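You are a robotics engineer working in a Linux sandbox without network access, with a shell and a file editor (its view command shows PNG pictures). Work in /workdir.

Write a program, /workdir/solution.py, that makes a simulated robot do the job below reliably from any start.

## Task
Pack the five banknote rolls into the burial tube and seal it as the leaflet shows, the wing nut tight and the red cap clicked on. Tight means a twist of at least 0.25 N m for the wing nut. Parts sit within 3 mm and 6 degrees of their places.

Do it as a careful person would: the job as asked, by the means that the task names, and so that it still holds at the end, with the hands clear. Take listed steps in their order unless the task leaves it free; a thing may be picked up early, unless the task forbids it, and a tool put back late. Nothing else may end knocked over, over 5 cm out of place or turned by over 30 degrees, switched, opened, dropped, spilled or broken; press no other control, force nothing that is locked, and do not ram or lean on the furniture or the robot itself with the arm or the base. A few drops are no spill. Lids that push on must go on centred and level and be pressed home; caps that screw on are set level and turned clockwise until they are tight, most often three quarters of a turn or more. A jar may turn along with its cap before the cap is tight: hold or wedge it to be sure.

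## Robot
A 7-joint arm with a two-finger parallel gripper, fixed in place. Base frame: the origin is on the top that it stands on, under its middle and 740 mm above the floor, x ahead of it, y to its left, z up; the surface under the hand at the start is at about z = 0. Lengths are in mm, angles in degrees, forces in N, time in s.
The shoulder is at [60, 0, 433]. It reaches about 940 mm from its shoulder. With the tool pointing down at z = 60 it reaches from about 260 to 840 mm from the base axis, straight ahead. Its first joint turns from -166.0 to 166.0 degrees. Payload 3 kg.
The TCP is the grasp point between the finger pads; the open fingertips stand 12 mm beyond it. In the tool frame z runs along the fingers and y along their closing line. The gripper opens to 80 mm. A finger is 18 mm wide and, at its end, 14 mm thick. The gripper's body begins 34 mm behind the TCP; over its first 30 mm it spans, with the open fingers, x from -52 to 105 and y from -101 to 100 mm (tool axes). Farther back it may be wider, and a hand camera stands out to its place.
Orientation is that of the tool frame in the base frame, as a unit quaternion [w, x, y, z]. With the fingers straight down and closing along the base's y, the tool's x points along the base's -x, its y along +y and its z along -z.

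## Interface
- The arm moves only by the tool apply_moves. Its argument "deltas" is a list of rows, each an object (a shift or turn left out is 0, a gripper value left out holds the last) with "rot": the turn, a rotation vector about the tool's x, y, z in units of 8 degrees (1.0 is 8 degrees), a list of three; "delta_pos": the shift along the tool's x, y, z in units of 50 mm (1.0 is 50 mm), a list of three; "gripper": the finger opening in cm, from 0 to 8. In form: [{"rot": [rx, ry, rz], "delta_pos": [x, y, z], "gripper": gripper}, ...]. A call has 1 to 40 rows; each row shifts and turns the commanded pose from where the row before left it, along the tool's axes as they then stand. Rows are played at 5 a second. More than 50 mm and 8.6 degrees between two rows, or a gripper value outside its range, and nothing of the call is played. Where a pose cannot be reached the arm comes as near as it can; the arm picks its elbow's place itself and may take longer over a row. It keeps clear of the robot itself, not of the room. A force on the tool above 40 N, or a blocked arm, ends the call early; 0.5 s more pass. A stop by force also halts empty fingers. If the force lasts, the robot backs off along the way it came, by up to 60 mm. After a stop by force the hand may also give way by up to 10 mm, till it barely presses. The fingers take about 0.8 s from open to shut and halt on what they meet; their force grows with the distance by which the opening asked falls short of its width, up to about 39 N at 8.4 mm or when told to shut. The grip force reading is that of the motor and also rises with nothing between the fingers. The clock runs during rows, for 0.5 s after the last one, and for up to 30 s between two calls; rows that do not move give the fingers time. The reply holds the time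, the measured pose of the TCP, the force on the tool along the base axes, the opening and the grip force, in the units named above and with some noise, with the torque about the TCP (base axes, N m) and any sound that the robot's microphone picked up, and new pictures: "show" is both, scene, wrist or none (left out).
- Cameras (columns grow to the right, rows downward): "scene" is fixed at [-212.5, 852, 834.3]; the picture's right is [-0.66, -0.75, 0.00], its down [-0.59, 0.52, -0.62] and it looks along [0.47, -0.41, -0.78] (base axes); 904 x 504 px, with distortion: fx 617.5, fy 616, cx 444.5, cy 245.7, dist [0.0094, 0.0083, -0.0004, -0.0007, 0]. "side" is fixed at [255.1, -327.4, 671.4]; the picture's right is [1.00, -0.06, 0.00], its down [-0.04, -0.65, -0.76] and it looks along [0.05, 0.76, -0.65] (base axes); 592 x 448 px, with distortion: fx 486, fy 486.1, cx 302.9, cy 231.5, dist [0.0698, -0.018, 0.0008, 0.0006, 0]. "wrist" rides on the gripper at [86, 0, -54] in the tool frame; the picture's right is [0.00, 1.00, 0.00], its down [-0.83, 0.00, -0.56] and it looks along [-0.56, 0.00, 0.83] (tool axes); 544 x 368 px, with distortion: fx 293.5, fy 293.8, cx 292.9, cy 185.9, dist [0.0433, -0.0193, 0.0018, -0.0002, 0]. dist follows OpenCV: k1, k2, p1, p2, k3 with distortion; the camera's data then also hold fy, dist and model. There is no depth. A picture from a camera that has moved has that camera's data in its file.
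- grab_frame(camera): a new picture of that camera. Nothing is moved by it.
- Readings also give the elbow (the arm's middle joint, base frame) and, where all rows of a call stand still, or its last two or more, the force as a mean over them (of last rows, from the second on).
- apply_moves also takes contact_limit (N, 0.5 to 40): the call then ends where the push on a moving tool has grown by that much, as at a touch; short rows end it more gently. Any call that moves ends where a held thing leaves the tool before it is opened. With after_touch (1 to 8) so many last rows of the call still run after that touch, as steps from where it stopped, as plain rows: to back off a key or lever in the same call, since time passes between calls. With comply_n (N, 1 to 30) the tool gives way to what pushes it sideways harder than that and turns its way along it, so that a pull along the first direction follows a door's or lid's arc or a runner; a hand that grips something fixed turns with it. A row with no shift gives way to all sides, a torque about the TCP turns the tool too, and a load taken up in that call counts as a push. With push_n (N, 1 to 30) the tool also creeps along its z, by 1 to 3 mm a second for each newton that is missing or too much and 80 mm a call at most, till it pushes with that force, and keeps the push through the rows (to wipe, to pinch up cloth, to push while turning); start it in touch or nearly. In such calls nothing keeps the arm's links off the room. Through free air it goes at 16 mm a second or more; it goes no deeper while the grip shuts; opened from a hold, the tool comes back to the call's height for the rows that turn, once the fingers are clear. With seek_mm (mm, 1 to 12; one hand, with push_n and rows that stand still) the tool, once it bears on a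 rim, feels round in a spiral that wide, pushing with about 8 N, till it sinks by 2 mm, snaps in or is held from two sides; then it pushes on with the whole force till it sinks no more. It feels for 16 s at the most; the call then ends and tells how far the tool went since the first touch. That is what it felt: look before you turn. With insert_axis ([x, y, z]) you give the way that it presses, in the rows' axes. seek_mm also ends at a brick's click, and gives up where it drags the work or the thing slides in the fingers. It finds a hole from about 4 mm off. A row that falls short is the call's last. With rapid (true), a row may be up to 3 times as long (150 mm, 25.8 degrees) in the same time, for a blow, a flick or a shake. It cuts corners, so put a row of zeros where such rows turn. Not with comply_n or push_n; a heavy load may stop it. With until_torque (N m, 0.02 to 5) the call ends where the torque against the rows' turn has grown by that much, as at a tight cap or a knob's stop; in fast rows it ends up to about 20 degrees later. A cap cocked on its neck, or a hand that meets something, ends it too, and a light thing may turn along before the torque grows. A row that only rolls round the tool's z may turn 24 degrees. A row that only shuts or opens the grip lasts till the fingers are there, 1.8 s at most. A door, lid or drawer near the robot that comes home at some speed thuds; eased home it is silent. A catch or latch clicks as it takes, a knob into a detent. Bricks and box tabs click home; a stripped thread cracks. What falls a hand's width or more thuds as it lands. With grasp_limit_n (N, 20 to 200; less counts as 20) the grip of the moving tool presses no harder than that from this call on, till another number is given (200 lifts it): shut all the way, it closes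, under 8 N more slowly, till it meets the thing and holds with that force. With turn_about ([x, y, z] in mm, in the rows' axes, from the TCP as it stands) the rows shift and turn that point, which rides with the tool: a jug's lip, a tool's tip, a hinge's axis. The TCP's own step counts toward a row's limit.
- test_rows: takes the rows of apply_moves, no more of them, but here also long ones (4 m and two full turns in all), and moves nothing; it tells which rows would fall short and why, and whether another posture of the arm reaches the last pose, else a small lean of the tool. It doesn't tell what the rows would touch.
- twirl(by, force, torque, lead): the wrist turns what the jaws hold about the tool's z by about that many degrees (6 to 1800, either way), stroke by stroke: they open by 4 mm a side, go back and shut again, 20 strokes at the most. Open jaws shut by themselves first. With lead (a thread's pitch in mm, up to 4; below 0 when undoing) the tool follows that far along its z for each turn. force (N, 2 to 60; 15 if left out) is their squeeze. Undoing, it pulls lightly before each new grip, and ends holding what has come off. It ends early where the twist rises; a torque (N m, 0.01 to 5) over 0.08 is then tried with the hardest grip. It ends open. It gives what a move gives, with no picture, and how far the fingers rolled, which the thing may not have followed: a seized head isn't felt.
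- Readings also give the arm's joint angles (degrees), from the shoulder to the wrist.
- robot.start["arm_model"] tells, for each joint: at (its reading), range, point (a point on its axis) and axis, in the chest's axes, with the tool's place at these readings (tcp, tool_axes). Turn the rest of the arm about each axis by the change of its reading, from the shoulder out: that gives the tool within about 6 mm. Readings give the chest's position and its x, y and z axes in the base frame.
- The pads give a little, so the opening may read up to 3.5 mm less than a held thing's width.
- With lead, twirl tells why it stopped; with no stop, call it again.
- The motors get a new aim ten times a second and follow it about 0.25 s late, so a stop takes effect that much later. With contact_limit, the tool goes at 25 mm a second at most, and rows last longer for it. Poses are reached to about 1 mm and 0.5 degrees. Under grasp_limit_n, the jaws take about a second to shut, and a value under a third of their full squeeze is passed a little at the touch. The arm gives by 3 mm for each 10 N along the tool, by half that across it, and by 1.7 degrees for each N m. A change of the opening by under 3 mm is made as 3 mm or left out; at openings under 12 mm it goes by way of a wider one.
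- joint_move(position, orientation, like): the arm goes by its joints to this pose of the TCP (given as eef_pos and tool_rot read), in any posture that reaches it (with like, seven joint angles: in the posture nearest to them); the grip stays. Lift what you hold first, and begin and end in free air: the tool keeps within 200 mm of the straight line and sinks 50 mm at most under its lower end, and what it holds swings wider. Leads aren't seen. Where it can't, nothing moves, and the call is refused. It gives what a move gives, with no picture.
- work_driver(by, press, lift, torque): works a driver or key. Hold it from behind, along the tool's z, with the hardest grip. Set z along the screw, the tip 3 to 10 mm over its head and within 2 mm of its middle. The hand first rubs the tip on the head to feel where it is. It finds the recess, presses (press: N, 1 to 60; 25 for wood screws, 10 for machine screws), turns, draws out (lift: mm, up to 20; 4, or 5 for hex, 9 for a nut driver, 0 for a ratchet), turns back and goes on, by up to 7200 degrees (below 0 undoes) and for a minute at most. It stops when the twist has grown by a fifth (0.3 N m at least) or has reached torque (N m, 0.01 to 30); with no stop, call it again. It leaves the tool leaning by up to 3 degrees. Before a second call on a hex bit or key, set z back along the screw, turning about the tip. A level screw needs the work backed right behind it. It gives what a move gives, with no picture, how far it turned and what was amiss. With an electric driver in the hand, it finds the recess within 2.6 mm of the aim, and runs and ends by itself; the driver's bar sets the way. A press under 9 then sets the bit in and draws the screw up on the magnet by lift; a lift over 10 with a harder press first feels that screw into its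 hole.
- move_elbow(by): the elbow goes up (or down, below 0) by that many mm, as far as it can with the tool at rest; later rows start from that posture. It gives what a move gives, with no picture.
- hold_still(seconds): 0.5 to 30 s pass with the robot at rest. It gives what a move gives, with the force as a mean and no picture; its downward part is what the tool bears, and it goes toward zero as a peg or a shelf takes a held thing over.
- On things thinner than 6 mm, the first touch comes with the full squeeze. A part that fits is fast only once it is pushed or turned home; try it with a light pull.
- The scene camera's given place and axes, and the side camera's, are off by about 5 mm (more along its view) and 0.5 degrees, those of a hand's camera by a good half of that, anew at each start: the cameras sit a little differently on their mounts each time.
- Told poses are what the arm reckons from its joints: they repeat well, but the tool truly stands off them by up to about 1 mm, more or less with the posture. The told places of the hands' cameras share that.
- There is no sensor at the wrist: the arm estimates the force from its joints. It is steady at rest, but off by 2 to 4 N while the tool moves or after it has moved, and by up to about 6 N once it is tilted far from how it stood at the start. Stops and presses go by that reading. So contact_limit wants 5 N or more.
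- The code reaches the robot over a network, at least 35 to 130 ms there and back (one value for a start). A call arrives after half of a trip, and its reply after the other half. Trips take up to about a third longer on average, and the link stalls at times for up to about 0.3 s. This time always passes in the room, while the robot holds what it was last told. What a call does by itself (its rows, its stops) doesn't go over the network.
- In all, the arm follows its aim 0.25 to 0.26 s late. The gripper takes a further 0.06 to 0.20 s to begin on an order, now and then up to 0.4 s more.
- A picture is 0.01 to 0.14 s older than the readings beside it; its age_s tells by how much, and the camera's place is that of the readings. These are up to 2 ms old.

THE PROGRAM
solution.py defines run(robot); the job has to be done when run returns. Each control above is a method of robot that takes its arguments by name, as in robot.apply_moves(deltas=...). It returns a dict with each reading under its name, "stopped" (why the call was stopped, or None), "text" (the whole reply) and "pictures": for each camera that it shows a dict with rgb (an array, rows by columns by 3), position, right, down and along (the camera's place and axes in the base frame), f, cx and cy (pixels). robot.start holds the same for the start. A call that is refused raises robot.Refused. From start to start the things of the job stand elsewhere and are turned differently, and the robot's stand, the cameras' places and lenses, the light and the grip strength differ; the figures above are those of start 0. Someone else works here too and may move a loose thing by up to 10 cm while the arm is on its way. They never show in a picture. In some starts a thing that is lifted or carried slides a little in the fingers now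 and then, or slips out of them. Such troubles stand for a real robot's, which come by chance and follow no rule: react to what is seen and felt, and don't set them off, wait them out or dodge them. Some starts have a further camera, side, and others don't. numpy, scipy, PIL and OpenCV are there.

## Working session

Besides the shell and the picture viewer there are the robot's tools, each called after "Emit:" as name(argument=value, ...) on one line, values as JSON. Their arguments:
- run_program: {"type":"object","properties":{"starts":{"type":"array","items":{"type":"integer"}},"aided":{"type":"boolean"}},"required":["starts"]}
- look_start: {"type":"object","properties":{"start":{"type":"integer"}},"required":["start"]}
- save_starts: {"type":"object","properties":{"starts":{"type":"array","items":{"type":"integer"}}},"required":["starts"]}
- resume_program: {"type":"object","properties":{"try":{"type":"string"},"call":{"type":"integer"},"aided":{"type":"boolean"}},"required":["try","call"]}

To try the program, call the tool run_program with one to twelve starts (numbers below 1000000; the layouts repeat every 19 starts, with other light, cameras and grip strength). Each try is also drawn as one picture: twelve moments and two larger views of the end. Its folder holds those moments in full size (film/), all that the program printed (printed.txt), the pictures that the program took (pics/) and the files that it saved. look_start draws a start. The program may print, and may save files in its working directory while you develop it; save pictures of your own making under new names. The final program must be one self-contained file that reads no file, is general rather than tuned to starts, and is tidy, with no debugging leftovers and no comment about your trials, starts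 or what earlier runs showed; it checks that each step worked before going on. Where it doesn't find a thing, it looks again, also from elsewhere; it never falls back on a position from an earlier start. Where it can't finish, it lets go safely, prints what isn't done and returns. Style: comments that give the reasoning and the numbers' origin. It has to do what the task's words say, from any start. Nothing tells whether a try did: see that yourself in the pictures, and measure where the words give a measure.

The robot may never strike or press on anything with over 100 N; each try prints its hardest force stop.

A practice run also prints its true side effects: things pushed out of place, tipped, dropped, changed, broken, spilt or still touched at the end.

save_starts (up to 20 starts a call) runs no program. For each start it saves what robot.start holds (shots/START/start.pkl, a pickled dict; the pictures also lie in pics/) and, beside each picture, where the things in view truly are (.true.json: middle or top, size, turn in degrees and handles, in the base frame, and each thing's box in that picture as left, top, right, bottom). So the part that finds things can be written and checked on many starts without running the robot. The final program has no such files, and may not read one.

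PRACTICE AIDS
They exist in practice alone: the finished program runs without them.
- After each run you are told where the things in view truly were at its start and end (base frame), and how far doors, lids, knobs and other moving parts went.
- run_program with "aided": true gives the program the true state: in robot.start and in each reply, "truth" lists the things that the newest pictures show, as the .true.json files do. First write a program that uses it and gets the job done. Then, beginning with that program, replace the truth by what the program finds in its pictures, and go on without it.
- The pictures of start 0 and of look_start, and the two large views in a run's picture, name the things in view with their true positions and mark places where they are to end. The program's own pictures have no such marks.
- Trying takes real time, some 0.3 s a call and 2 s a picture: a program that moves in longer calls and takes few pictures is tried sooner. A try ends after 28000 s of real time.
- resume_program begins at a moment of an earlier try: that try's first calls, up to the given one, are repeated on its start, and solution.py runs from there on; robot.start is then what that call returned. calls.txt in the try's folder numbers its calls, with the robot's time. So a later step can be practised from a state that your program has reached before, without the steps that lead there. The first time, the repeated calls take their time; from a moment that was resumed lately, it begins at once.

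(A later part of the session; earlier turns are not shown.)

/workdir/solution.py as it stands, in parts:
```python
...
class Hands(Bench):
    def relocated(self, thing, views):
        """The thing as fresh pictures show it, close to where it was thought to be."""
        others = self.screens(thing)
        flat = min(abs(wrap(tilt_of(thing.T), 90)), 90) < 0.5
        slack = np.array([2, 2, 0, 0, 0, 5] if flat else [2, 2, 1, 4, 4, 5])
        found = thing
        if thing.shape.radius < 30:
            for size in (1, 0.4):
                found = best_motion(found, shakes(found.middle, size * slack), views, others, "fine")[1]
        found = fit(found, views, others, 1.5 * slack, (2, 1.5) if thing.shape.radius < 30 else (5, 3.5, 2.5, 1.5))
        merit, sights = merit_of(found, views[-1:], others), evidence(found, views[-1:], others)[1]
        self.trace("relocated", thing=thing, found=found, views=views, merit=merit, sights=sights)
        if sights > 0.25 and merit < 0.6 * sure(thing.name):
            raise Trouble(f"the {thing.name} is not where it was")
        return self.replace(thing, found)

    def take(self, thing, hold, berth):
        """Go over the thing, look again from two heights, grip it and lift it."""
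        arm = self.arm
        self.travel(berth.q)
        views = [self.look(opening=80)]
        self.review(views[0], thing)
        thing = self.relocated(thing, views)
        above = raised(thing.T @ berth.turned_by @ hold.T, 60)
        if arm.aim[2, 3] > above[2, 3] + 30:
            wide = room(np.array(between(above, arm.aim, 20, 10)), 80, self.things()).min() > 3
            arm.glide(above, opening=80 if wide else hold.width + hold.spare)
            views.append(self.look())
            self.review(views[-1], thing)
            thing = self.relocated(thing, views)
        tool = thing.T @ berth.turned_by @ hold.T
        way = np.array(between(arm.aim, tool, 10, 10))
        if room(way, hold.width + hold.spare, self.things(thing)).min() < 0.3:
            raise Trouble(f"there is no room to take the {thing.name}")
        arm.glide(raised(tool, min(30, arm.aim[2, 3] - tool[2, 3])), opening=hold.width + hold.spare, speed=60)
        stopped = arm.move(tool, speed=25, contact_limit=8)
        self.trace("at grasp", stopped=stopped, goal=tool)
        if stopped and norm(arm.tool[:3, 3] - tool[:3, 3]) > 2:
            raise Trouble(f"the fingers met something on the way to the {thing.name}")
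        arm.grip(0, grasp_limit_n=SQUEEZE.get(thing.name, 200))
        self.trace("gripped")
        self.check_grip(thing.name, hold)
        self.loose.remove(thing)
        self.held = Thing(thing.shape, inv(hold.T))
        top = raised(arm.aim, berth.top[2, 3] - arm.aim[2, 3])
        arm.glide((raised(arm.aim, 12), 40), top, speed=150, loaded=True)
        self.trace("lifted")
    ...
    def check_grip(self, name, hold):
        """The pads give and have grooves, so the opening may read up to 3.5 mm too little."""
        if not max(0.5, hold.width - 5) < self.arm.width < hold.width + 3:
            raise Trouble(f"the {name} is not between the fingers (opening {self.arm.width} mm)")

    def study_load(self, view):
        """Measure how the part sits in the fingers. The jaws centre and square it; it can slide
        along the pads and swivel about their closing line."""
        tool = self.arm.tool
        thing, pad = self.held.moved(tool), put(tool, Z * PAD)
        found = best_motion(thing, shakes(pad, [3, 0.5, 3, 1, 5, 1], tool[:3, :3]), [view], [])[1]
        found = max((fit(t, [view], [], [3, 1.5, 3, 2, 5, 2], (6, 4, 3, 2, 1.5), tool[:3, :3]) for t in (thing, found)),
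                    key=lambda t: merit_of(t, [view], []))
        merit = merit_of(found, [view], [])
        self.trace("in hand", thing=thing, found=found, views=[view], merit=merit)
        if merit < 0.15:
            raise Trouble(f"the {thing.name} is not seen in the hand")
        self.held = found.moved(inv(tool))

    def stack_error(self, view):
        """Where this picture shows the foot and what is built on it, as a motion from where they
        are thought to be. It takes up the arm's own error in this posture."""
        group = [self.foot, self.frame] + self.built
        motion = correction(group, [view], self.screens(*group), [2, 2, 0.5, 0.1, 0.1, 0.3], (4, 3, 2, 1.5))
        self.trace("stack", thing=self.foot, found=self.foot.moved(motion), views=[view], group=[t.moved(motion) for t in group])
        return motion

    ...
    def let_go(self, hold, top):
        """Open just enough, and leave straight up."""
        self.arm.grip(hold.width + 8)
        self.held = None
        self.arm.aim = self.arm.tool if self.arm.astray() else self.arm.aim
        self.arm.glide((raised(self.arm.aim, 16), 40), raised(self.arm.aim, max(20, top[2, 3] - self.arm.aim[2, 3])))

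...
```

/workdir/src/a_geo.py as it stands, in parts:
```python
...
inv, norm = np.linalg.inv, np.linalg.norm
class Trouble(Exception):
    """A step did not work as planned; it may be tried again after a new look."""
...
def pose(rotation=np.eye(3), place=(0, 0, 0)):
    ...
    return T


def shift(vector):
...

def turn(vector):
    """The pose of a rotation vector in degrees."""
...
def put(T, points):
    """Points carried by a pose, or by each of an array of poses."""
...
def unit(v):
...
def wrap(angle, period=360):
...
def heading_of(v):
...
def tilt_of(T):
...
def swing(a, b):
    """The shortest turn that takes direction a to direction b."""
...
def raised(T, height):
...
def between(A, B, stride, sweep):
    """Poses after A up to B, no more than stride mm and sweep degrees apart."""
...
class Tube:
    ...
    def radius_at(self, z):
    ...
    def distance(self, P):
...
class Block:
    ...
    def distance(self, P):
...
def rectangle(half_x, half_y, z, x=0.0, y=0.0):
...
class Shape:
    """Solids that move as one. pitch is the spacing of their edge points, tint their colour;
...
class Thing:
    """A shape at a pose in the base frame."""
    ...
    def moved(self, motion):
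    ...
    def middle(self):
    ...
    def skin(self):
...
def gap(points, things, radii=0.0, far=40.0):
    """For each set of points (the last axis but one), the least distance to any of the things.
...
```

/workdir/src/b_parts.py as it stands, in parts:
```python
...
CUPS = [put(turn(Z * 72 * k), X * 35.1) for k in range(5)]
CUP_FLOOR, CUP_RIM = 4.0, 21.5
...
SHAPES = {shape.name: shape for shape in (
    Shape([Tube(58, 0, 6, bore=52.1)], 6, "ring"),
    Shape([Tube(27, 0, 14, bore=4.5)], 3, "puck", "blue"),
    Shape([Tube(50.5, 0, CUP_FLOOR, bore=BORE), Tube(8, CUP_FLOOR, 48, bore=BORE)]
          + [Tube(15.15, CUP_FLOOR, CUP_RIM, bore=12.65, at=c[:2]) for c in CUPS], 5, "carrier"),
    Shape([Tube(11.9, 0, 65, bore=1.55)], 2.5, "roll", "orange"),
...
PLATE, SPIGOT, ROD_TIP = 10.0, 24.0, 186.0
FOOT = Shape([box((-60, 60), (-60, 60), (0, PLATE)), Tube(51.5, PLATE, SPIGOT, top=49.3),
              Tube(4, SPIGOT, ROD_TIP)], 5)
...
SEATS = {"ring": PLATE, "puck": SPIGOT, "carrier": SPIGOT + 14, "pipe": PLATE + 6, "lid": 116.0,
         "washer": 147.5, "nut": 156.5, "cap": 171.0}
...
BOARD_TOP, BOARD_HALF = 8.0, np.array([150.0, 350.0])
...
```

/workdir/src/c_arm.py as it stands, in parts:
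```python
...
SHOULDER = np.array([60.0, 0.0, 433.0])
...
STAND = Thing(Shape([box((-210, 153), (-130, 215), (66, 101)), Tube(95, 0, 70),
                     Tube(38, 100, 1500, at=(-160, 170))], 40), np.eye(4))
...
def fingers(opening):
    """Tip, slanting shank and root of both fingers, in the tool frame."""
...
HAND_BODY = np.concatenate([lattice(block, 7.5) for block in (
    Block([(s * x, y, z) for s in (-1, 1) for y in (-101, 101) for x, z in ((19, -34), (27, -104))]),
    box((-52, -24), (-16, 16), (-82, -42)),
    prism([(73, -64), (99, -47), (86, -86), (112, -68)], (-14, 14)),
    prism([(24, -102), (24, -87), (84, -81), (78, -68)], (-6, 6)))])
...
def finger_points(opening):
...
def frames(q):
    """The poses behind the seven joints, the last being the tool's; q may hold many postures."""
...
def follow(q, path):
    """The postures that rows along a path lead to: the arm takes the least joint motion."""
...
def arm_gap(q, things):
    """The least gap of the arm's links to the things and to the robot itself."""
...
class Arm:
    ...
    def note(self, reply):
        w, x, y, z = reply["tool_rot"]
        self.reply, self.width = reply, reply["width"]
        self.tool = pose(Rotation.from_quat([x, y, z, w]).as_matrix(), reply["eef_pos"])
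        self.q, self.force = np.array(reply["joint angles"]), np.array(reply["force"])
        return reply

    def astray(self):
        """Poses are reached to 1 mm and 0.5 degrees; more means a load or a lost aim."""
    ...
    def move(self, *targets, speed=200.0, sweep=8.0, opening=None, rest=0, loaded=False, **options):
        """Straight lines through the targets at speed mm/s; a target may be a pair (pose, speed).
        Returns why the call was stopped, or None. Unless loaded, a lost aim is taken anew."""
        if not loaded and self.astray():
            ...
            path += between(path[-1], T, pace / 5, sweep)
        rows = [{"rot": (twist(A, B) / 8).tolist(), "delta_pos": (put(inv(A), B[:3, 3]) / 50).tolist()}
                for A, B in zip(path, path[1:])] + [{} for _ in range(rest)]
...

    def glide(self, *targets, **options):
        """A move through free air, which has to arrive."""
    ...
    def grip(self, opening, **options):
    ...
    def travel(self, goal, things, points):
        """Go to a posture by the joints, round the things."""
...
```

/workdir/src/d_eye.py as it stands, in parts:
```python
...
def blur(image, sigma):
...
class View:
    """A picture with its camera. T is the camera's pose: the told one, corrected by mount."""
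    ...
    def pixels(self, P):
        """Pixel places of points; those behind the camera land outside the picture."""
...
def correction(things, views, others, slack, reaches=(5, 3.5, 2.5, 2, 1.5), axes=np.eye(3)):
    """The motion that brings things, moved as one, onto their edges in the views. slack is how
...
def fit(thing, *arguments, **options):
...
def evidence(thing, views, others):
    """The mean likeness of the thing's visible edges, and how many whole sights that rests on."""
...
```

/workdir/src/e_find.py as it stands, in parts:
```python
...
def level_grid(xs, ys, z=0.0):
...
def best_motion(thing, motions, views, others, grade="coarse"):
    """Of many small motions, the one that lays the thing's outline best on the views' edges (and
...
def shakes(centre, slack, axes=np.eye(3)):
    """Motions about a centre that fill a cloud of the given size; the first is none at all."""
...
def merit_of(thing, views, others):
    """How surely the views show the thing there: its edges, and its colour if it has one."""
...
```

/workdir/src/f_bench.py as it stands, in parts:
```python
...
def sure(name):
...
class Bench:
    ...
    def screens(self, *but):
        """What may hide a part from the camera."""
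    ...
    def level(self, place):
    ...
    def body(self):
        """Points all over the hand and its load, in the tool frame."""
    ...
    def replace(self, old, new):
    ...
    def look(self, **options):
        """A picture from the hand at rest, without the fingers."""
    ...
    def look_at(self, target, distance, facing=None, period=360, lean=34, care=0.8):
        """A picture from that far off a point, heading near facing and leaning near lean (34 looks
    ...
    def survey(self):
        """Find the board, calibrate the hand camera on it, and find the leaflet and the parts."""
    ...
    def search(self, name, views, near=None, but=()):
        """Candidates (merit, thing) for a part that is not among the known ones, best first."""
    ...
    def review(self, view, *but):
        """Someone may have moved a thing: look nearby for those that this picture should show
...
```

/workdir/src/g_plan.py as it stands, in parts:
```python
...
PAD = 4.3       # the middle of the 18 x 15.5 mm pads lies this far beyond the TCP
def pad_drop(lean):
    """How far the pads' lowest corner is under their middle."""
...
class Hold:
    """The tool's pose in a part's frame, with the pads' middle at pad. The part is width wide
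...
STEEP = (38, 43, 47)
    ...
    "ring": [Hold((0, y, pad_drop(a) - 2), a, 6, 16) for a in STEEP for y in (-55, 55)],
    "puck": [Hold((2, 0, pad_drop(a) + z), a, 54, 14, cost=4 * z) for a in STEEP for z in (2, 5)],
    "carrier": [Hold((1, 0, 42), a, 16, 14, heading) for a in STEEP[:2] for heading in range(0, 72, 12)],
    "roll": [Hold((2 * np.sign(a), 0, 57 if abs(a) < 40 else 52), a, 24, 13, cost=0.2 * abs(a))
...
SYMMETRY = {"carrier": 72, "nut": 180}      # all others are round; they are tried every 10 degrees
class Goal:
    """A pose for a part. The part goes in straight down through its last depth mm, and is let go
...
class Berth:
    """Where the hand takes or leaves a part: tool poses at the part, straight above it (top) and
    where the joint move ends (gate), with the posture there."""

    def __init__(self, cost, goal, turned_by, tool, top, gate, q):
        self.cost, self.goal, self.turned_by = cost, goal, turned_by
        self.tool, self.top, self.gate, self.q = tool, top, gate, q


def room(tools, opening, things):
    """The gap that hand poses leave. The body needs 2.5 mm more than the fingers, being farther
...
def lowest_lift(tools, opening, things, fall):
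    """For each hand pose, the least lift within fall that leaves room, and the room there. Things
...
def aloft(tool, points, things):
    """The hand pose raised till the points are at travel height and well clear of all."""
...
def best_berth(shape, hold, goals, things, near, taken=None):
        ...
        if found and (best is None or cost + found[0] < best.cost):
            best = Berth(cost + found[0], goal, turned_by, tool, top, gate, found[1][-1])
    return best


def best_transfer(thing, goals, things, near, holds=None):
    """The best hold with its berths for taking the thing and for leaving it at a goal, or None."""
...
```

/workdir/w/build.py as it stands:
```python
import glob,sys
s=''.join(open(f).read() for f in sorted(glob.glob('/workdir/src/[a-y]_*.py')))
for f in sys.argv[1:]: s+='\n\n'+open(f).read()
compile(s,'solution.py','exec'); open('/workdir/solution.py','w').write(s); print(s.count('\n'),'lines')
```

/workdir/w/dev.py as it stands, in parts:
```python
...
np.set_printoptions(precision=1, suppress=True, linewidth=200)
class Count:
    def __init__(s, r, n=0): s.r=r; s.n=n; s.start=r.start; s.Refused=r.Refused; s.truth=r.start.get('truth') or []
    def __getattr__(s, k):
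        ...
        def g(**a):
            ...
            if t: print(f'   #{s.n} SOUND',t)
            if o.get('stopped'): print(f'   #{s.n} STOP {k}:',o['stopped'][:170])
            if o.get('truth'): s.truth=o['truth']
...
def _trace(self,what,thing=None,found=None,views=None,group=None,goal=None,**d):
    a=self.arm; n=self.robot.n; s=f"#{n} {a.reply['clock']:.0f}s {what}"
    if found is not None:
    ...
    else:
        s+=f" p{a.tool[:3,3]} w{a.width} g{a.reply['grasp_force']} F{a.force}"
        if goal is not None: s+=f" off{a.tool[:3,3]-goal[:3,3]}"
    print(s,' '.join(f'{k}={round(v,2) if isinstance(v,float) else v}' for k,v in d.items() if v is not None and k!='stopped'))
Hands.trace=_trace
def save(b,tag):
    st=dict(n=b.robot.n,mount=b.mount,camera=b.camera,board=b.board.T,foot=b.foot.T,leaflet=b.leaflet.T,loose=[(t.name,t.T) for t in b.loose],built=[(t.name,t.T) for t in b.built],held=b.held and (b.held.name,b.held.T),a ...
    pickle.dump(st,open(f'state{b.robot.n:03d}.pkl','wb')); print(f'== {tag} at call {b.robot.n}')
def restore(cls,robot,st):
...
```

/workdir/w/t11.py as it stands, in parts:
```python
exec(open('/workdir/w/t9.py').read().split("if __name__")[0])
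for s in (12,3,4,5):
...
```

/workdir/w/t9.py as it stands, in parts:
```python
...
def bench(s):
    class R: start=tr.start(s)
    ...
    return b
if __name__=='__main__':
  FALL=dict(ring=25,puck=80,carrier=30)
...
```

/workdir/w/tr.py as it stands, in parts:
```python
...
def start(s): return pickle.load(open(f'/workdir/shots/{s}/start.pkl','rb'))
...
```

```bash
cd /workdir; python3 - <<'E'
import re
s=open('src/g_plan.py').read()
s=s.replace('''    "puck": [Hold((2, 0, pad_drop(a) + z), a, 54, 14, cost=4 * z) for a in STEEP for z in (2, 5)],
''','''    "puck": [Hold((2, 0, pad_drop(a) + z), a, 54, 14, cost=4 * z) for a in STEEP[:2] + (0, 20, -20) for z in (2, 5)],
''')
s=s.replace('''    """Where the hand takes or leaves a part: tool poses at the part, straight above it (top) and
    where the joint move ends (gate), with the posture there."""

    def __init__(self, cost, goal, turned_by, tool, top, gate, q):
        self.cost, self.goal, self.turned_by = cost, goal, turned_by
        self.tool, self.top, self.gate, self.q = tool, top, gate, q
''','''    """Where the hand takes or leaves a part that is turned so at its goal: the hand's pose when it
    is clear above it (top), and the posture that the joint move there ends in."""

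    def __init__(self, cost, goal, turned_by, top, q):
        self.cost, self.goal, self.turned_by, self.top, self.q = cost, goal, turned_by, top, q
''')
s=s.replace("Berth(cost + found[0], goal, turned_by, tool, top, gate, found[1][-1])","Berth(cost + found[0], goal, turned_by, top, found[1][-1])")
open('src/g_plan.py','w').write(s)
E
cat > src/h_hand.py <<'E'


# ---------------------------------------------------------------------------------------------
# Taking parts and putting them down

# The squeeze in N: gentle for paper and for the thin cap, the gripper's full force for the rest.
SQUEEZE = {"roll": 26, "cap": 26}


def unspun(found, before):
    """A round part's turn about its own axis cannot be seen, so it stays as it was taken to be."""
    if found.name in SYMMETRY:
        return found
    return Thing(found.shape, pose(swing(before.T[:3, 2], found.T[:3, 2])[:3, :3] @ before.T[:3, :3], found.T[:3, 3]))


class Hands(Bench):
    def relocated(self, thing, views):
        """The thing as fresh pictures show it, close to where it was thought to be."""
        others, small = self.screens(thing), thing.shape.radius < 30
        flat = abs(wrap(tilt_of(thing.T), 90)) < 0.5
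        slack = np.array([2, 2, 0, 0, 0, 5] if flat else [2, 2, 1, 4, 4, 5])
        found = thing
        for size in (1, 0.4) * small:
            found = best_motion(found, shakes(found.middle, size * slack), views, others, "fine")[1]
        found = fit(found, views, others, 1.5 * slack, (2, 1.5) if small else (5, 3.5, 2.5, 1.5))
        merit, sights = merit_of(found, views[-1:], others), evidence(found, views[-1:], others)[1]
        self.trace("relocated", thing=thing, found=found, views=views, merit=merit, sights=sights)
        if sights > 0.25 and merit < 0.6 * sure(thing.name):
            raise Trouble(f"the {thing.name} is not where it was")
        return self.replace(thing, unspun(found, thing))

    def take(self, thing, hold, berth):
        """Go over the thing, look again from two heights, grip it and lift it."""
        arm = self.arm
        self.travel(berth.q)
        views = [self.look(opening=80)]
        self.review(views[0], thing)
        thing = self.relocated(thing, views)
        above = raised(thing.T @ berth.turned_by @ hold.T, 60)
        if arm.aim[2, 3] > above[2, 3] + 30:
            wide = room(np.array(between(above, arm.aim, 20, 10)), 80, self.things()).min() > 3
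            arm.glide(above, opening=80 if wide else hold.width + hold.spare)
            views.append(self.look())
            self.review(views[-1], thing)
            thing = self.relocated(thing, views)
        tool = thing.T @ berth.turned_by @ hold.T
        way = np.array(between(arm.aim, tool, 10, 10))
        if room(way, hold.width + hold.spare, self.things(thing)).min() < 0.3:
            raise Trouble(f"there is no room to take the {thing.name}")
        arm.glide(raised(tool, min(30, arm.aim[2, 3] - tool[2, 3])), opening=hold.width + hold.spare, speed=60)
        stopped = arm.move(tool, speed=25, contact_limit=8)
        if stopped and norm(arm.tool[:3, 3] - tool[:3, 3]) > 2:
            raise Trouble(f"the fingers met something on the way to the {thing.name}")
        arm.grip(0, grasp_limit_n=SQUEEZE.get(thing.name, 200))
        self.trace("gripped", goal=tool)
        if not self.grips(hold):
            raise Trouble(f"the {thing.name} is not between the fingers (opening {arm.width} mm)")
        self.loose.remove(thing)
        self.held, berth.goal = Thing(thing.shape, inv(berth.turned_by @ hold.T)), Goal(thing.T, fall=(0, 4))
        arm.glide((raised(arm.aim, 12), 40), raised(arm.aim, berth.top[2, 3] - arm.aim[2, 3]), speed=120, loaded=True)
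        self.held = Thing(thing.shape, inv(hold.T))

    def grips(self, hold):
        """The pads give and have grooves, so the opening may read up to 3.5 mm too little."""
        return max(0.5, hold.width - 5) < self.arm.width < hold.width + 3

    def study_load(self, view, hold):
        """Measure how the part sits in the fingers. It mostly sits as it was taken, but it can
        slide along the pads and swivel about their closing line: that has to fit clearly better."""
        tool = self.arm.tool
        thing, axes = self.held.moved(tool), tool[:3, :3]
        slid = best_motion(thing, shakes(put(tool, Z * PAD), [4, 0.5, 4, 1.5, 6, 1.5], axes), [view], [])[1]
        fits = [fit(thing, [view], [], [0.8, 0.6, 0.8, 0.5, 0.7, 0.7], (3, 2, 1.5), axes)]
        fits += [fit(t, [view], [], [3, 1.5, 3, 2, 5, 2], (6, 4, 3, 2, 1.5), axes) for t in (thing, slid)]
        merits = np.array([merit_of(t, [view], []) for t in fits]) * [1, 0.9, 0.9]
        found = unspun(fits[merits.argmax()], thing)
        self.trace("in hand", thing=thing, found=found, views=[view], merits=str((100 * merits).round()))
        if not self.grips(hold) or merits.max() < 0.13:
            raise Trouble(f"the {thing.name} is not seen in the hand")
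        self.held = found.moved(inv(tool))

    def stack_error(self, view):
        """Where this picture shows the foot and what is built on it, as a motion from where they
        are thought to be. It takes up the arm's own error in this posture."""
        group = [self.foot, self.frame] + self.built
        motion = correction(group, [view], self.screens(*group), [2, 2, 0.5, 0.1, 0.1, 0.3], (4, 3, 2, 1.5))
        self.trace("stack", thing=self.foot, found=self.foot.moved(motion), views=[view], group=[t.moved(motion) for t in group])
        return motion

    def aim_load(self, hold, berth):
        """Look at the load and at its goal; returns the hand pose that would seat it."""
        view, goal = self.look(), berth.goal.T
        self.study_load(view, hold)
        if berth.goal.depth:
            motion = self.stack_error(view)
            if self.held.name == "roll":        # the carrier has play on the rod, and may have turned
                group = [t.moved(motion) for t in self.built[2:]]
                motion = correction(group, [view], self.screens(*self.built[2:]), [0.7, 0.7, 0.3, 0.1, 0.1, 3], (4, 3, 2, 1.5)) @ motion
                self.trace("cups", thing=self.built[2], found=self.built[2].moved(motion), views=[view], group=[t.moved(motion) for t in self.built[2:]])
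            goal = motion @ goal
        return goal @ berth.turned_by @ inv(self.held.T)

    def bring(self, hold, berth):
        """Carry the part to just above where it first meets something; returns the seating pose."""
        self.travel(berth.q)
        seat, depth = self.aim_load(hold, berth), berth.goal.depth + berth.goal.fall[1] * (not berth.goal.depth)
        way = [raised(seat, max(berth.top[2, 3] - seat[2, 3], depth + 12)), raised(seat, depth + 8)]
        self.arm.glide(*way, speed=120)
        if berth.goal.depth:
            seat = self.aim_load(hold, berth)
            self.arm.glide(raised(seat, depth + 4), speed=30)
        return seat

    def lower(self, hold, berth, seat):
        """Lower the part till it is home, or as far as the hand has room. Where it catches on a
        rim, feel round for the way in."""
        arm, name = self.arm, self.held.name
        lift = lowest_lift(seat[None], hold.width + 8, self.things(), berth.goal.fall)[0][0]
        for feel in (True, True, False):
            height = arm.tool[2, 3] - seat[2, 3]
            slow = raised(seat, max(lift, height - 10))
            stopped = arm.move((slow, 12), raised(seat, lift or -2.5), speed=25, contact_limit=7, loaded=True)
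            self.trace("lowered", goal=seat, lift=lift)
            if not self.grips(hold):
                raise Trouble(f"the {name} left the fingers on its way in")
            if not stopped or arm.tool[2, 3] < seat[2, 3] + lift + 2.5:
                return
            if not (feel and berth.goal.depth):
                raise Trouble(f"the {name} does not go down to its place")
            arm.move(rest=2, loaded=True, push_n=8, seek_mm=3, insert_axis=(-arm.tool[2, :3]).tolist())
            self.trace("felt", goal=seat, text=arm.reply["text"])
            arm.aim = arm.tool
            seat = shift((arm.tool[:3, 3] - seat[:3, 3]) * [1, 1, 0]) @ seat

    def let_go(self, hold, top):
        """Open just enough, and leave straight up."""
        arm = self.arm
        arm.grip(hold.width + 8)
        self.held = None
        arm.aim = arm.tool if arm.astray() else arm.aim
        arm.glide((raised(arm.aim, 16), 40), raised(arm.aim, max(20, top[2, 3] - arm.aim[2, 3])))

    def deliver(self, hold, berth):
        """Bring the held part to a berth and leave it there; returns it as it should stand."""
        thing = Thing(self.held.shape, berth.goal.T @ berth.turned_by)
        self.lower(hold, berth, self.bring(hold, berth))
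        self.let_go(hold, berth.top)
        return thing

    def trace(self, *what, **data):
        pass
E
cat > src/i_job.py <<'E'


# ---------------------------------------------------------------------------------------------
# The job

STEPS = ["ring", "puck", "carrier"] + ["roll"] * 5 + ["pipe", "lid", "washer", "nut", "cap"]

# The hand cannot follow these parts all the way down beside the rod; they slide the rest (mm).
FALL = {"ring": 25, "puck": 65, "carrier": 20, "roll": 11}


class Job(Hands):
    def goals(self, name):
        if name == "roll":
            carrier = self.built[2].T
            return [Goal(carrier @ shift(cup + Z * CUP_FLOOR), CUP_RIM - CUP_FLOOR, (0, FALL[name]))
                    for cup in CUPS if gap(put(carrier, cup + Z * 30)[None], self.built[3:]) > 0]
        return [Goal(self.foot.T @ shift(Z * SEATS[name]) @ turn(Z * yaw), ROD_TIP - SEATS[name], (0, FALL.get(name, 3)), peek=True)
                for yaw in (range(0, 180, 15) if name == "nut" else [0])]

    def examine(self, name, place, old=None):
        """Close looks from two sides for a part near a place; the part, or None."""
        views, but = [], [old] if old else []
        for side in (0, 90):
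            facing = heading_of(-self.arm.tool[:3, 0]) + side if views else None
            views.append(self.look_at(place, 215 if SHAPES[name].radius < 40 else 300, facing, 180, 25))
            merit, thing = (self.search(name, views, place, but) or [(0, None)])[0]
            self.trace("examined", thing=old or thing, found=thing, views=views, merit=merit)
            if merit < 0.7 * sure(name):
                return None
            place = thing.middle
        return self.replace(old, thing) if merit > sure(name) else None

    def find(self, name, doubt):
        """The next part of this name. Small ones, and all after trouble, get a close look first."""
        known = sorted((t for t in self.loose if t.name == name), key=lambda t: self.rank(t))
        for thing in known:
            if not (doubt or thing.shape.radius < 30 and name != "puck" or tilt_of(thing.T) > 5):
                return thing
            found = self.examine(name, thing.middle, thing)
            if found:
                return found
            self.loose.remove(thing)
        raise Trouble(f"the {name} is nowhere to be seen")

    def rank(self, thing):
        """Standing rolls go first, so that the hand has room to lean for the lying ones."""
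        return tilt_of(thing.T) > 45, -gap(thing.middle[None], [t for t in self.loose if t is not thing], far=80)

    def free_places(self, thing):
        """Open places on the board, the most open and the best to reach first."""
        grid = put(self.board.T, level_grid(np.arange(-110, 111, 20.0), np.arange(-310, 311, 20.0), BOARD_TOP)).reshape(-1, 3)
        things = self.things(thing, self.table, self.board)
        low, high = (gap(grid[:, None] + Z * z, things, far=far) for z, far in ((8, 70), (110, 160)))
        merit = low + 0.5 * high - 0.15 * np.abs(norm(grid - SHOULDER * [1, 1, 0], axis=1) - 400)
        places = []
        for k in np.argsort(-merit):
            if low[k] > thing.shape.high[0] + 10 and all(norm(grid[k] - p) > 70 for p in places):
                places.append(grid[k])
        return places[:5]

    def restage(self, thing):
        """Stand the part at an open place, from where it can be taken to its goal."""
        things = self.things(thing)
        for place in self.free_places(thing):
            goals = [Goal(shift(place) @ turn(Z * yaw), fall=(0, 4)) for yaw in range(0, SYMMETRY.get(thing.name, 1), 24)]
            plan = best_transfer(thing, goals, things, self.arm.q)
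            if plan and best_transfer(Thing(thing.shape, plan[2].goal.T), self.goals(thing.name), things, plan[2].q):
                hold, take, leave = plan
                self.trace("restage", place=place, lean=hold.lean)
                self.take(thing, hold, take)
                self.loose.append(self.deliver(hold, leave))
                return self.loose[-1]
        raise Trouble(f"the hand finds no way to take the {thing.name}")

    def confirm(self, thing):
        """See that the part is at its place, and count it as built."""
        view = self.look(opening=80)
        motion, others = self.stack_error(view), self.screens()
        seated = fit(thing.moved(motion), [view], others, [1, 1, 0.5, 0.5, 0.5, 3], (3, 2, 1.5))
        free = best_motion(seated, shakes(seated.middle, [2, 2, 6, 4, 4, 3]), [view], others)[1]
        free = fit(free, [view], others, [3, 3, 8, 5, 5, 5], (3, 2, 1.5))
        self.trace("placed", thing=thing, found=seated, views=[view], merit=merit_of(seated, [view], others), sights=evidence(seated, [view], others)[1],
                   free=merit_of(free, [view], others), dz=free.middle[2] - seated.middle[2], tilt=tilt_of(free.T))
        self.built.append(unspun(seated.moved(inv(motion)), thing))

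    def mount(self, name, doubt):
        thing = self.find(name, doubt)
        plan = best_transfer(thing, self.goals(name), self.things(thing), self.arm.q)
        if plan is None:
            thing = self.restage(thing)
            plan = best_transfer(thing, self.goals(name), self.things(thing), self.arm.q)
        hold, take, leave = plan
        self.trace("plan " + name, lean=hold.lean, take=take.cost, leave=leave.cost)
        self.take(thing, hold, take)
        self.confirm(self.deliver(hold, leave))

    def recover(self):
        arm = self.arm
        arm.aim = arm.tool
        if self.held:
            self.loose.append(self.held.moved(arm.tool))
            self.loose[-1] = self.loose[-1].moved(shift(Z * (BOARD_TOP - self.loose[-1].skin[:, 2].min())))
        self.held = None
        arm.grip(min(80, arm.width + 10))
        arm.move(aloft(arm.tool, self.body(), self.things()), speed=80)
E
cat > w/d2.py <<'E'
def go(b,steps):
    for n in steps:
        for k in range(3):
            try: b.mount(n,k>0); save(b,n); break
            except Trouble as t:
                print('TROUBLE',t); b.recover()
        else: return
def run(robot):
    b=Job(Count(robot)); b.survey(); save(b,'survey')
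    go(b,STEPS[:11])
E
python3 - <<'E'
s=open('/workdir/w/dev.py').read()
s=s.replace("""    a=self.arm; n=self.robot.n; s=f"#{n} {a.reply['clock']:.0f}s {what}\"""","""    a=self.arm; n=self.robot.n; s=f"#{n} {a.reply['clock']:.0f}s {what}\"""")
s=s.replace("""    print(s,' '.join(f'{k}={round(v,2) if isinstance(v,float) else v}' for k,v in d.items() if v is not None and k!='stopped'))""",
"""    LOG(s,' '.join(f'{k}={round(v,2) if isinstance(v,float) else v}' for k,v in d.items() if v is not None and k!='stopped'))""")
s=s.replace("class Count:","""def LOG(*a):
    with open('log.txt','a') as f: f.write(' '.join(map(str,a))+'\\n')
_print=print
def print(*a): LOG(*a); _print(*a)
class Count:""")
s=s.replace("""print(f'== {tag} at call {b.robot.n}')""","""LOG(f'== {tag} at call {b.robot.n}')""")
s=s.replace("print(f'   #{s.n} STOP","LOG(f'   #{s.n} STOP")
open('/workdir/w/dev.py','w').write(s)
E
python3 w/build.py w/dev.py w/d2.py
```

```text
1673 lines
```

Emit:
run_program(starts=[9,11,12], aided=true)

```text
start 9: the program crashed; ended at 24 s after 16 calls; force stops 0; side effects: none; picture: runs/010_start9/film.png
truly, at the start (base frame, mm): seal ring middle [388.0, 160.0, 17.0], turned -90.0 degrees; drying puck middle [218.0, 70.0, 15.0], turned -90.0 degrees; roll carrier middle [240.0, 170.0, 32.0], turned -90.0 degrees; orange banknote roll middle [367.0, 341.0, 41.0], turned 82.0 degrees; orange banknote roll middle [191.0, 340.0, 41.0], turned 172.0 degrees; orange banknote roll middle [448.0, 342.0, 41.0], turned -77.0 degrees; orange banknote roll middle [312.0, 400.0, 12.0], turned 177.0 degrees; orange banknote roll middle [208.0, 295.0, 41.0], turned -90.0 degrees; drain pipe middle [395.0, -186.0, 63.0], turned 11.0 degrees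; tube lid middle [240.0, -175.0, 24.0], turned -90.0 degrees; sealing washer middle [313.0, -338.0, 13.0], turned -41.0 degrees; wing nut middle [366.0, -327.0, 19.0], turned 89.0 degrees; rod cap middle [466.0, -304.0, 16.0], turned 128.0 degrees; burial tube leaflet middle [583.0, 0.0, 133.0], turned -90.0 degrees; tube foot middle [348.0, 0.0, 101.0], turned -90.0 degrees; green parts board middle [318.0, 0.0, 8.0], turned -90.0 degrees
truly, at the end (base frame, mm): seal ring middle [388.0, 160.0, 17.0], turned -90.0 degrees; drying puck middle [218.0, 70.0, 15.0], turned -90.0 degrees; roll carrier middle [240.0, 170.0, 32.0], turned -90.0 degrees; orange banknote roll middle [367.0, 341.0, 41.0], turned 82.0 degrees; orange banknote roll middle [191.0, 340.0, 41.0], turned 172.0 degrees; orange banknote roll middle [448.0, 342.0, 41.0], turned -77.0 degrees; orange banknote roll middle [312.0, 400.0, 12.0], turned 177.0 degrees; orange banknote roll middle [208.0, 295.0, 41.0], turned -90.0 degrees; drain pipe middle [395.0, -186.0, 63.0], turned 11.0 degrees; tube lid middle [240.0, -175.0, 24.0], turned -90.0 degrees; sealing washer middle [313.0, -338.0, 13.0], turned -41.0 degrees; wing nut middle [366.0, -327.0, 19.0], turned 89.0 degrees; rod cap middle [466.0, -304.0, 16.0], turned 128.0 degrees; tube foot middle [348.0, 0.0, 101.0], turned -90.0 degrees; green parts board middle [318.0, 0.0, 8.0], turned -90.0 degrees; burial tube leaflet middle [583.0, 0.0, 133.0], turned -90.0 degrees
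Traceback (most recent call last):
  File "solution.py", line 1673, in run
    go(b,STEPS[:11])
    ~~^^^^^^^^^^^^^^
  File "solution.py", line 1667, in go
    try: b.mount(n,k>0); save(b,n); break
         ~~~~~~~^^^^^^^
TypeError: 'numpy.ndarray' object is not callable

start 11: the program crashed; ended at 23 s after 16 calls; force stops 0; side effects: none; picture: runs/010_start11/film.png
truly, at the start (base frame, mm): seal ring middle [388.0, 160.0, 17.0], turned -90.0 degrees; drying puck middle [218.0, 70.0, 15.0], turned -90.0 degrees; roll carrier middle [240.0, 170.0, 32.0], turned -90.0 degrees; orange banknote roll middle [405.0, 346.0, 41.0], turned -45.0 degrees; orange banknote roll middle [277.0, 340.0, 41.0], turned -144.0 degrees; orange banknote roll middle [323.0, 327.0, 41.0], turned -176.0 degrees; orange banknote roll middle [512.0, 259.0, 12.0], turned 90.0 degrees; orange banknote roll middle [244.0, 395.0, 12.0], turned 178.0 degrees; drain pipe middle [388.0, -160.0, 63.0], turned -90.0 degrees; tube lid middle [240.0, -175.0, 24.0], turned -90.0 degrees; sealing washer middle [207.0, -297.0, 13.0], turned -179.0 degrees; wing nut middle [370.0, -327.0, 19.0], turned 2.0 degrees; rod cap middle [186.0, -336.0, 16.0], turned 24.0 degrees; burial tube leaflet middle [583.0, 0.0, 133.0], turned -90.0 degrees; tube foot middle [348.0, 0.0, 101.0], turned -90.0 degrees; green parts board middle [318.0, 0.0, 8.0], turned -90.0 degrees
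truly, at the end (base frame, mm): seal ring middle [388.0, 160.0, 17.0], turned -90.0 degrees; drying puck middle [218.0, 70.0, 15.0], turned -90.0 degrees; roll carrier middle [240.0, 170.0, 32.0], turned -90.0 degrees; orange banknote roll middle [405.0, 346.0, 41.0], turned -45.0 degrees; orange banknote roll middle [277.0, 340.0, 41.0], turned -144.0 degrees; orange banknote roll middle [323.0, 327.0, 41.0], turned -176.0 degrees; orange banknote roll middle [512.0, 259.0, 12.0], turned 90.0 degrees; orange banknote roll middle [244.0, 395.0, 12.0], turned 178.0 degrees; drain pipe middle [388.0, -160.0, 63.0], turned -90.0 degrees; tube lid middle [240.0, -175.0, 24.0], turned -90.0 degrees; sealing washer middle [207.0, -297.0, 13.0], turned -179.0 degrees; wing nut middle [370.0, -327.0, 19.0], turned 2.0 degrees; rod cap middle [186.0, -336.0, 16.0], turned 24.0 degrees; tube foot middle [348.0, 0.0, 101.0], turned -90.0 degrees; green parts board middle [318.0, 0.0, 8.0], turned -90.0 degrees; burial tube leaflet middle [583.0, 0.0, 133.0], turned -90.0 degrees
Traceback (most recent call last):
  File "solution.py", line 1673, in run
    go(b,STEPS[:11])
    ~~^^^^^^^^^^^^^^
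  File "solution.py", line 1667, in go
    try: b.mount(n,k>0); save(b,n); break
         ~~~~~~~^^^^^^^
TypeError: 'numpy.ndarray' object is not callable

start 12: the program crashed; ended at 23 s after 16 calls; force stops 0; side effects: none; picture: runs/010_start12/film.png
truly, at the start (base frame, mm): seal ring middle [388.0, 160.0, 17.0], turned -90.0 degrees; drying puck middle [218.0, 70.0, 15.0], turned -90.0 degrees; roll carrier middle [240.0, 170.0, 32.0], turned -90.0 degrees; orange banknote roll middle [208.0, 296.0, 41.0], turned 88.0 degrees; orange banknote roll middle [286.0, 394.0, 12.0], turned 0.0 degrees; orange banknote roll middle [342.0, 318.0, 41.0], turned -40.0 degrees; orange banknote roll middle [196.0, 344.0, 41.0], turned 3.0 degrees; orange banknote roll middle [440.0, 342.0, 41.0], turned -27.0 degrees; drain pipe middle [388.0, -160.0, 63.0], turned -90.0 degrees; tube lid middle [240.0, -175.0, 24.0], turned -90.0 degrees; sealing washer middle [413.0, -295.0, 13.0], turned -90.0 degrees; wing nut middle [393.0, -349.0, 19.0], turned -113.0 degrees; rod cap middle [480.0, -265.0, 7.0], turned 0.0 degrees; burial tube leaflet middle [582.0, 17.0, 133.0], turned -89.0 degrees; tube foot middle [348.0, 0.0, 101.0], turned -90.0 degrees
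truly, at the end (base frame, mm): seal ring middle [388.0, 160.0, 17.0], turned -90.0 degrees; drying puck middle [218.0, 70.0, 15.0], turned -90.0 degrees; roll carrier middle [240.0, 170.0, 32.0], turned -90.0 degrees; orange banknote roll middle [208.0, 296.0, 41.0], turned 88.0 degrees; orange banknote roll middle [286.0, 394.0, 12.0], turned 0.0 degrees; orange banknote roll middle [342.0, 318.0, 41.0], turned -40.0 degrees; orange banknote roll middle [196.0, 344.0, 41.0], turned 3.0 degrees; orange banknote roll middle [440.0, 342.0, 41.0], turned -27.0 degrees; drain pipe middle [388.0, -160.0, 63.0], turned -90.0 degrees; tube lid middle [240.0, -175.0, 24.0], turned -90.0 degrees; sealing washer middle [413.0, -295.0, 13.0], turned -90.0 degrees; wing nut middle [393.0, -349.0, 19.0], turned -113.0 degrees; rod cap middle [480.0, -265.0, 7.0], turned 0.0 degrees; tube foot middle [348.0, 0.0, 101.0], turned -90.0 degrees; green parts board middle [318.0, 0.0, 8.0], turned -90.0 degrees; burial tube leaflet middle [582.0, 17.0, 133.0], turned -89.0 degrees
Traceback (most recent call last):
  File "solution.py", line 1673, in run
    go(b,STEPS[:11])
    ~~^^^^^^^^^^^^^^
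  File "solution.py", line 1667, in go
    try: b.mount(n,k>0); save(b,n); break
         ~~~~~~~^^^^^^^
TypeError: 'numpy.ndarray' object is not callable
```

```bash
cd /workdir; export OMP_NUM_THREADS=1 OPENBLAS_NUM_THREADS=1
sed -i 's/def mount(self, name, doubt)/def add(self, name, doubt)/' src/i_job.py; sed -i 's/b.mount(n,k>0)/b.add(n,k>0)/' w/d2.py
cat > w/mock.py <<'E'
# kinematic stand-in for smoke tests: python3 w/mock.py START [dev files]
exec(open('/workdir/w/t9.py').read().split("if __name__")[0])
COL=dict(ring=(45,45,45),puck=(80,115,170),carrier=(150,150,130),roll=(200,130,80),pipe=(130,135,135),lid=(95,98,98),washer=(160,160,150),nut=(170,170,160),cap=(170,40,40))
@lru_cache(None)
def faces(shape):
    F=[]
    for s in shape.solids:
        if isinstance(s,Tube):
            a=np.linspace(0,2*np.pi,29); o=np.c_[np.cos(a),np.sin(a),0*a]; C=lambda r,z:np.r_[s.at,z]+r*o
            zs=np.linspace(s.z0,s.z1,int((s.z1-s.z0)/25)+2)
            L=[C(s.bore,s.z0)]+[C(s.radius_at(z),z) for z in zs]+[C(s.bore,z) for z in zs[::-1]]
            for A,B in zip(L,L[1:]): F+=[[A[i],A[i+1],B[i+1],B[i]] for i in range(28)]
        else:
            h=ConvexHull(s.corners)
            for t,e in zip(h.simplices,h.equations):
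                p=s.corners[t]; p=p if np.cross(p[1]-p[0],p[2]-p[0])@e[:3]>0 else p[::-1]; F.append([p[0],p[1],p[2],p[2]])
    return np.array(F)
class Mock:
    class Refused(Exception): pass
    def __init__(s,n):
        s.b=bench(n); s.start=tr.start(n); s.q=np.array(s.start['joint angles']); s.T=s.b.arm.tool.copy(); s.w=80.; s.held=None; s.clock=0; s.rng=np.random.default_rng(n); s.cam=s.b.camera; s.least=(9,''); s.n=0; s.slip=float(os.environ.get('SLIP',0)); s.turned=0
        s.L=s.b.loose; B=s.b.board.T
        for k in range(5-sum(t.name=='roll' for t in s.L)): s.L.append(Thing(SHAPES['roll'],B@shift([-110+55*(4-k),295,8])))
        for k,nm in enumerate(set(SHAPES)-{t.name for t in s.L}): s.L.append(Thing(SHAPES[nm],B@shift([-60+70*k,-265,8])))
    def picture(s):
        p=dict(s.start['pictures']['wrist']); C=s.T@s.cam; p.update(position=C[:3,3],right=C[:3,0],down=C[:3,1],along=C[:3,2]); v=View(p); b=s.b
        im=np.full((368*2,544*2,3),(110,110,102),np.uint8); P=lambda x:((v.pixels(x)*2+.5).clip(-4000,4000)*8).astype(np.int32)
        def rect(hx,hy,z,x,c):
            g=put(b.board.T,np.concatenate([np.linspace(a,e,30) for a,e in rectangle(hx,hy,z,x)])); cv2.fillPoly(im,[P(g[(g-v.eye)@v.T[:3,2]>20])],c,8,3) if ((g-v.eye)@v.T[:3,2]>20).sum()>2 else 0
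        rect(150,350,8,0,(150,150,140)); rect(144,344,8,0,(70,105,72)); rect(68.6,68.6,16,30,(180,180,165)); rect(60.8,60.8,16,30,(80,82,82))
        items=[(t,COL[t.name]) for t in s.L]+[(b.fittings,(170,170,160)),(Thing(Shape(FOOT.solids[1:]),b.foot.T) if not hasattr(s,'ft') else s.ft,(105,108,108)),(b.leaflet,(200,200,185))]; s.ft=items[-2][0]
        items.append((Thing(Shape(fingers(s.w)),s.T),(70,70,70)))
        F=np.concatenate([put(t.T,faces(t.shape)) for t,c in items]); c=np.concatenate([np.tile(c,(len(faces(t.shape)),1)) for t,c in items])
        N=unit(np.cross(F[:,2]-F[:,0],F[:,3]-F[:,1])); M=F.mean(1); k=((N*(v.eye-M)).sum(1)>0)&(((F-v.eye)@v.T[:3,2]).min(1)>15)
        F,c,N,M=F[k],c[k],N[k],M[k]; c=c*(.65+.35*N@unit(np.array([.3,.4,1.])))[:,None]*(1+.002*M[:,2:].clip(0,60)); U=P(F)
        for i in np.argsort(-F[:,:,2].max(1)*-3-norm(M-v.eye,axis=1)): cv2.fillConvexPoly(im,U[i],c[i].tolist(),8,3)
        p['rgb']=(blur(cv2.resize(im,None,fx=.5,fy=.5,interpolation=cv2.INTER_AREA).astype(np.float32),.6)+s.rng.normal(0,1.5,(368,544,3))).clip(0,255).astype(np.uint8); return p
    def reply(s,show=None,stopped=None):
        x,y,z,w=Rotation.from_matrix(s.T[:3,:3]).as_quat(); s.n+=1
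        return {'eef_pos':s.T[:3,3].copy(),'tool_rot':[w,x,y,z],'width':s.w,'joint angles':s.q,'force':[0,0,0],'torque':[0,0,0],'grasp_force':0,'clock':s.clock,'stopped':stopped,'text':'','pictures':{'wrist':s.picture()} if show else {},
          'truth':[dict(name=t.name,centre=t.middle,tilt=round(tilt_of(t.T))) for t in s.L]}
    def go(s,T,q):
        s.T,s.q=T,q
        if s.held is not None: s.L[s.held[0]]=Thing(s.L[s.held[0]].shape,T@s.held[1])
        b=s.b; fixed=[b.table,b.board,b.frame,b.fittings,b.walls,b.foot,b.leaflet,STAND]
        g=min(gap(put(T,HAND_BODY),fixed+s.L,far=5),gap(put(T,finger_points(round(s.w))),fixed,far=5),arm_gap(q,fixed)+8)
        if g<0.3 and s.least[1]!=s.n: print(f'  !! call {s.n+1} gap {g:.1f}'); s.least=(g,s.n)
    def drop(s):
        i=s.held[0]; t=s.L[i]; s.held=None; b=s.b; off=t.T[:2,3]-b.foot.T[:2,3]; R=t.T[:3,:3]; R=swing(R[:,2],Z)[:3,:3]@R if tilt_of(t.T)<40 else R
        if norm(off)<3: s.L[i]=Thing(t.shape,pose(R,put(b.foot.T,Z*SEATS[t.name])))
        elif t.name=='roll' and norm(off)<40: s.L[i]=Thing(t.shape,pose(R,np.r_[t.T[:2,3],50]))
        else: t=Thing(t.shape,pose(R,t.T[:3,3])); s.L[i]=t.moved(shift(Z*(b.level(t.middle)-t.skin[:,2].min())))
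    def apply_moves(s,deltas,show=None,**o):
        assert 1<=len(deltas)<=40
        for r in deltas:
            s.clock+=.2
            if 'gripper' in r:
                w=r['gripper']*10; assert 0<=w<=80
                if s.held is not None and w>s.w: s.drop()
                if s.held is None:
                    ys=np.arange(-s.w/2,s.w/2+.1,.25); G=np.array([(x,y,z) for y in ys for x in(-6,0,6) for z in(-1,4,9,11)]); old=s.w; s.w=w
                    for i,t in enumerate(s.L):
                        k=t.shape.distance(put(inv(t.T)@s.T,G))<0
                        if k.any() and np.ptp(G[k,1])>w+1: s.w=float(np.ptp(G[k,1])); s.held=(i,shift([0,-(G[k,1].max()+G[k,1].min())/2,0])@inv(s.T)@t.T)
            d=np.array(r.get('delta_pos',[0,0,0]))*50; a=np.array(r.get('rot',[0,0,0]))*8; assert norm(d)<=50 and (norm(a)<=8.6 or norm(a[:2])+norm(d)<.5 and norm(a)<=24),(d,a)
            T=s.T@shift(d)@turn(a)
            if s.held is not None and 'contact_limit' in o and put(T@s.held[1],s.L[s.held[0]].shape.skin)[:,2].min()<s.b.level(T[:3,3])-.3: return s.reply(show,'contact')
            s.go(T,follow(s.q[None],[T])[0,-1])
            if s.held is not None and d@T[2,:3]>10 and s.rng.random()<s.slip: s.drop(); s.w=0.; return s.reply(show,'the held thing left the tool')
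        return s.reply(show)
    def joint_move(s,position,orientation,like):
        for q in np.linspace(s.q,like,8): s.go(frames(q)[6],q)
        s.clock+=2; return s.reply()
os.makedirs(f'/tmp/mock{sys.argv[1]}',exist_ok=True); os.chdir(f'/tmp/mock{sys.argv[1]}'); os.system('rm -f *')
for f in sys.argv[2:]: exec(compile(open('/workdir/'+f).read(),f,'exec'))
m=Mock(int(sys.argv[1])); t0=time.time(); run(m); print('end',m.n,'calls',round(time.time()-t0),'s',[(t.name,*put(inv(m.b.foot.T),t.T[:3,3]).round().tolist()) for t in m.L])
E
timeout 550 python3 w/mock.py 11 w/dev.py w/d2.py; tail -30 /tmp/mock11/log.txt | cut -c1-170
```

```text
== survey at call 16
#16 18s plan ring p[347.3  -3.7 261.4] w80.0 g0 F[0 0 0] lean=43 take=17.03 leave=18.36Traceback (most recent call last):
  File "/workdir/w/mock.py", line 76, in <module>
    m=Mock(int(sys.argv[1])); t0=time.time(); run(m); print('end',m.n,'calls',round(time.time()-t0),'s',[(t.name,*put(inv(m.b.foot.T),t.T[:3,3]).round().tolist()) for t in m.L])
                                              ~~~^^^
  File "w/d2.py", line 10, in run
    zs=np.linspace(s.z0,s.z1,int((s.z1-s.z0)/25)+2)
    ^^^^^^^^
  File "w/d2.py", line 4, in go
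    @lru_cache(None)
    
  File "/workdir/src/i_job.py", line 95, in add
    self.take(thing, hold, take)
    ~~~~~~~~~^^^^^^^^^^^^^^^^^^^
  File "/workdir/src/h_hand.py", line 39, in take
    thing = self.relocated(thing, views)
  File "/workdir/src/h_hand.py", line 24, in relocated
    for size in (1, 0.4) * small:
                ~~~~~~~~~^~~~~~~
TypeError: can't multiply sequence by non-int of type 'numpy.bool'
```

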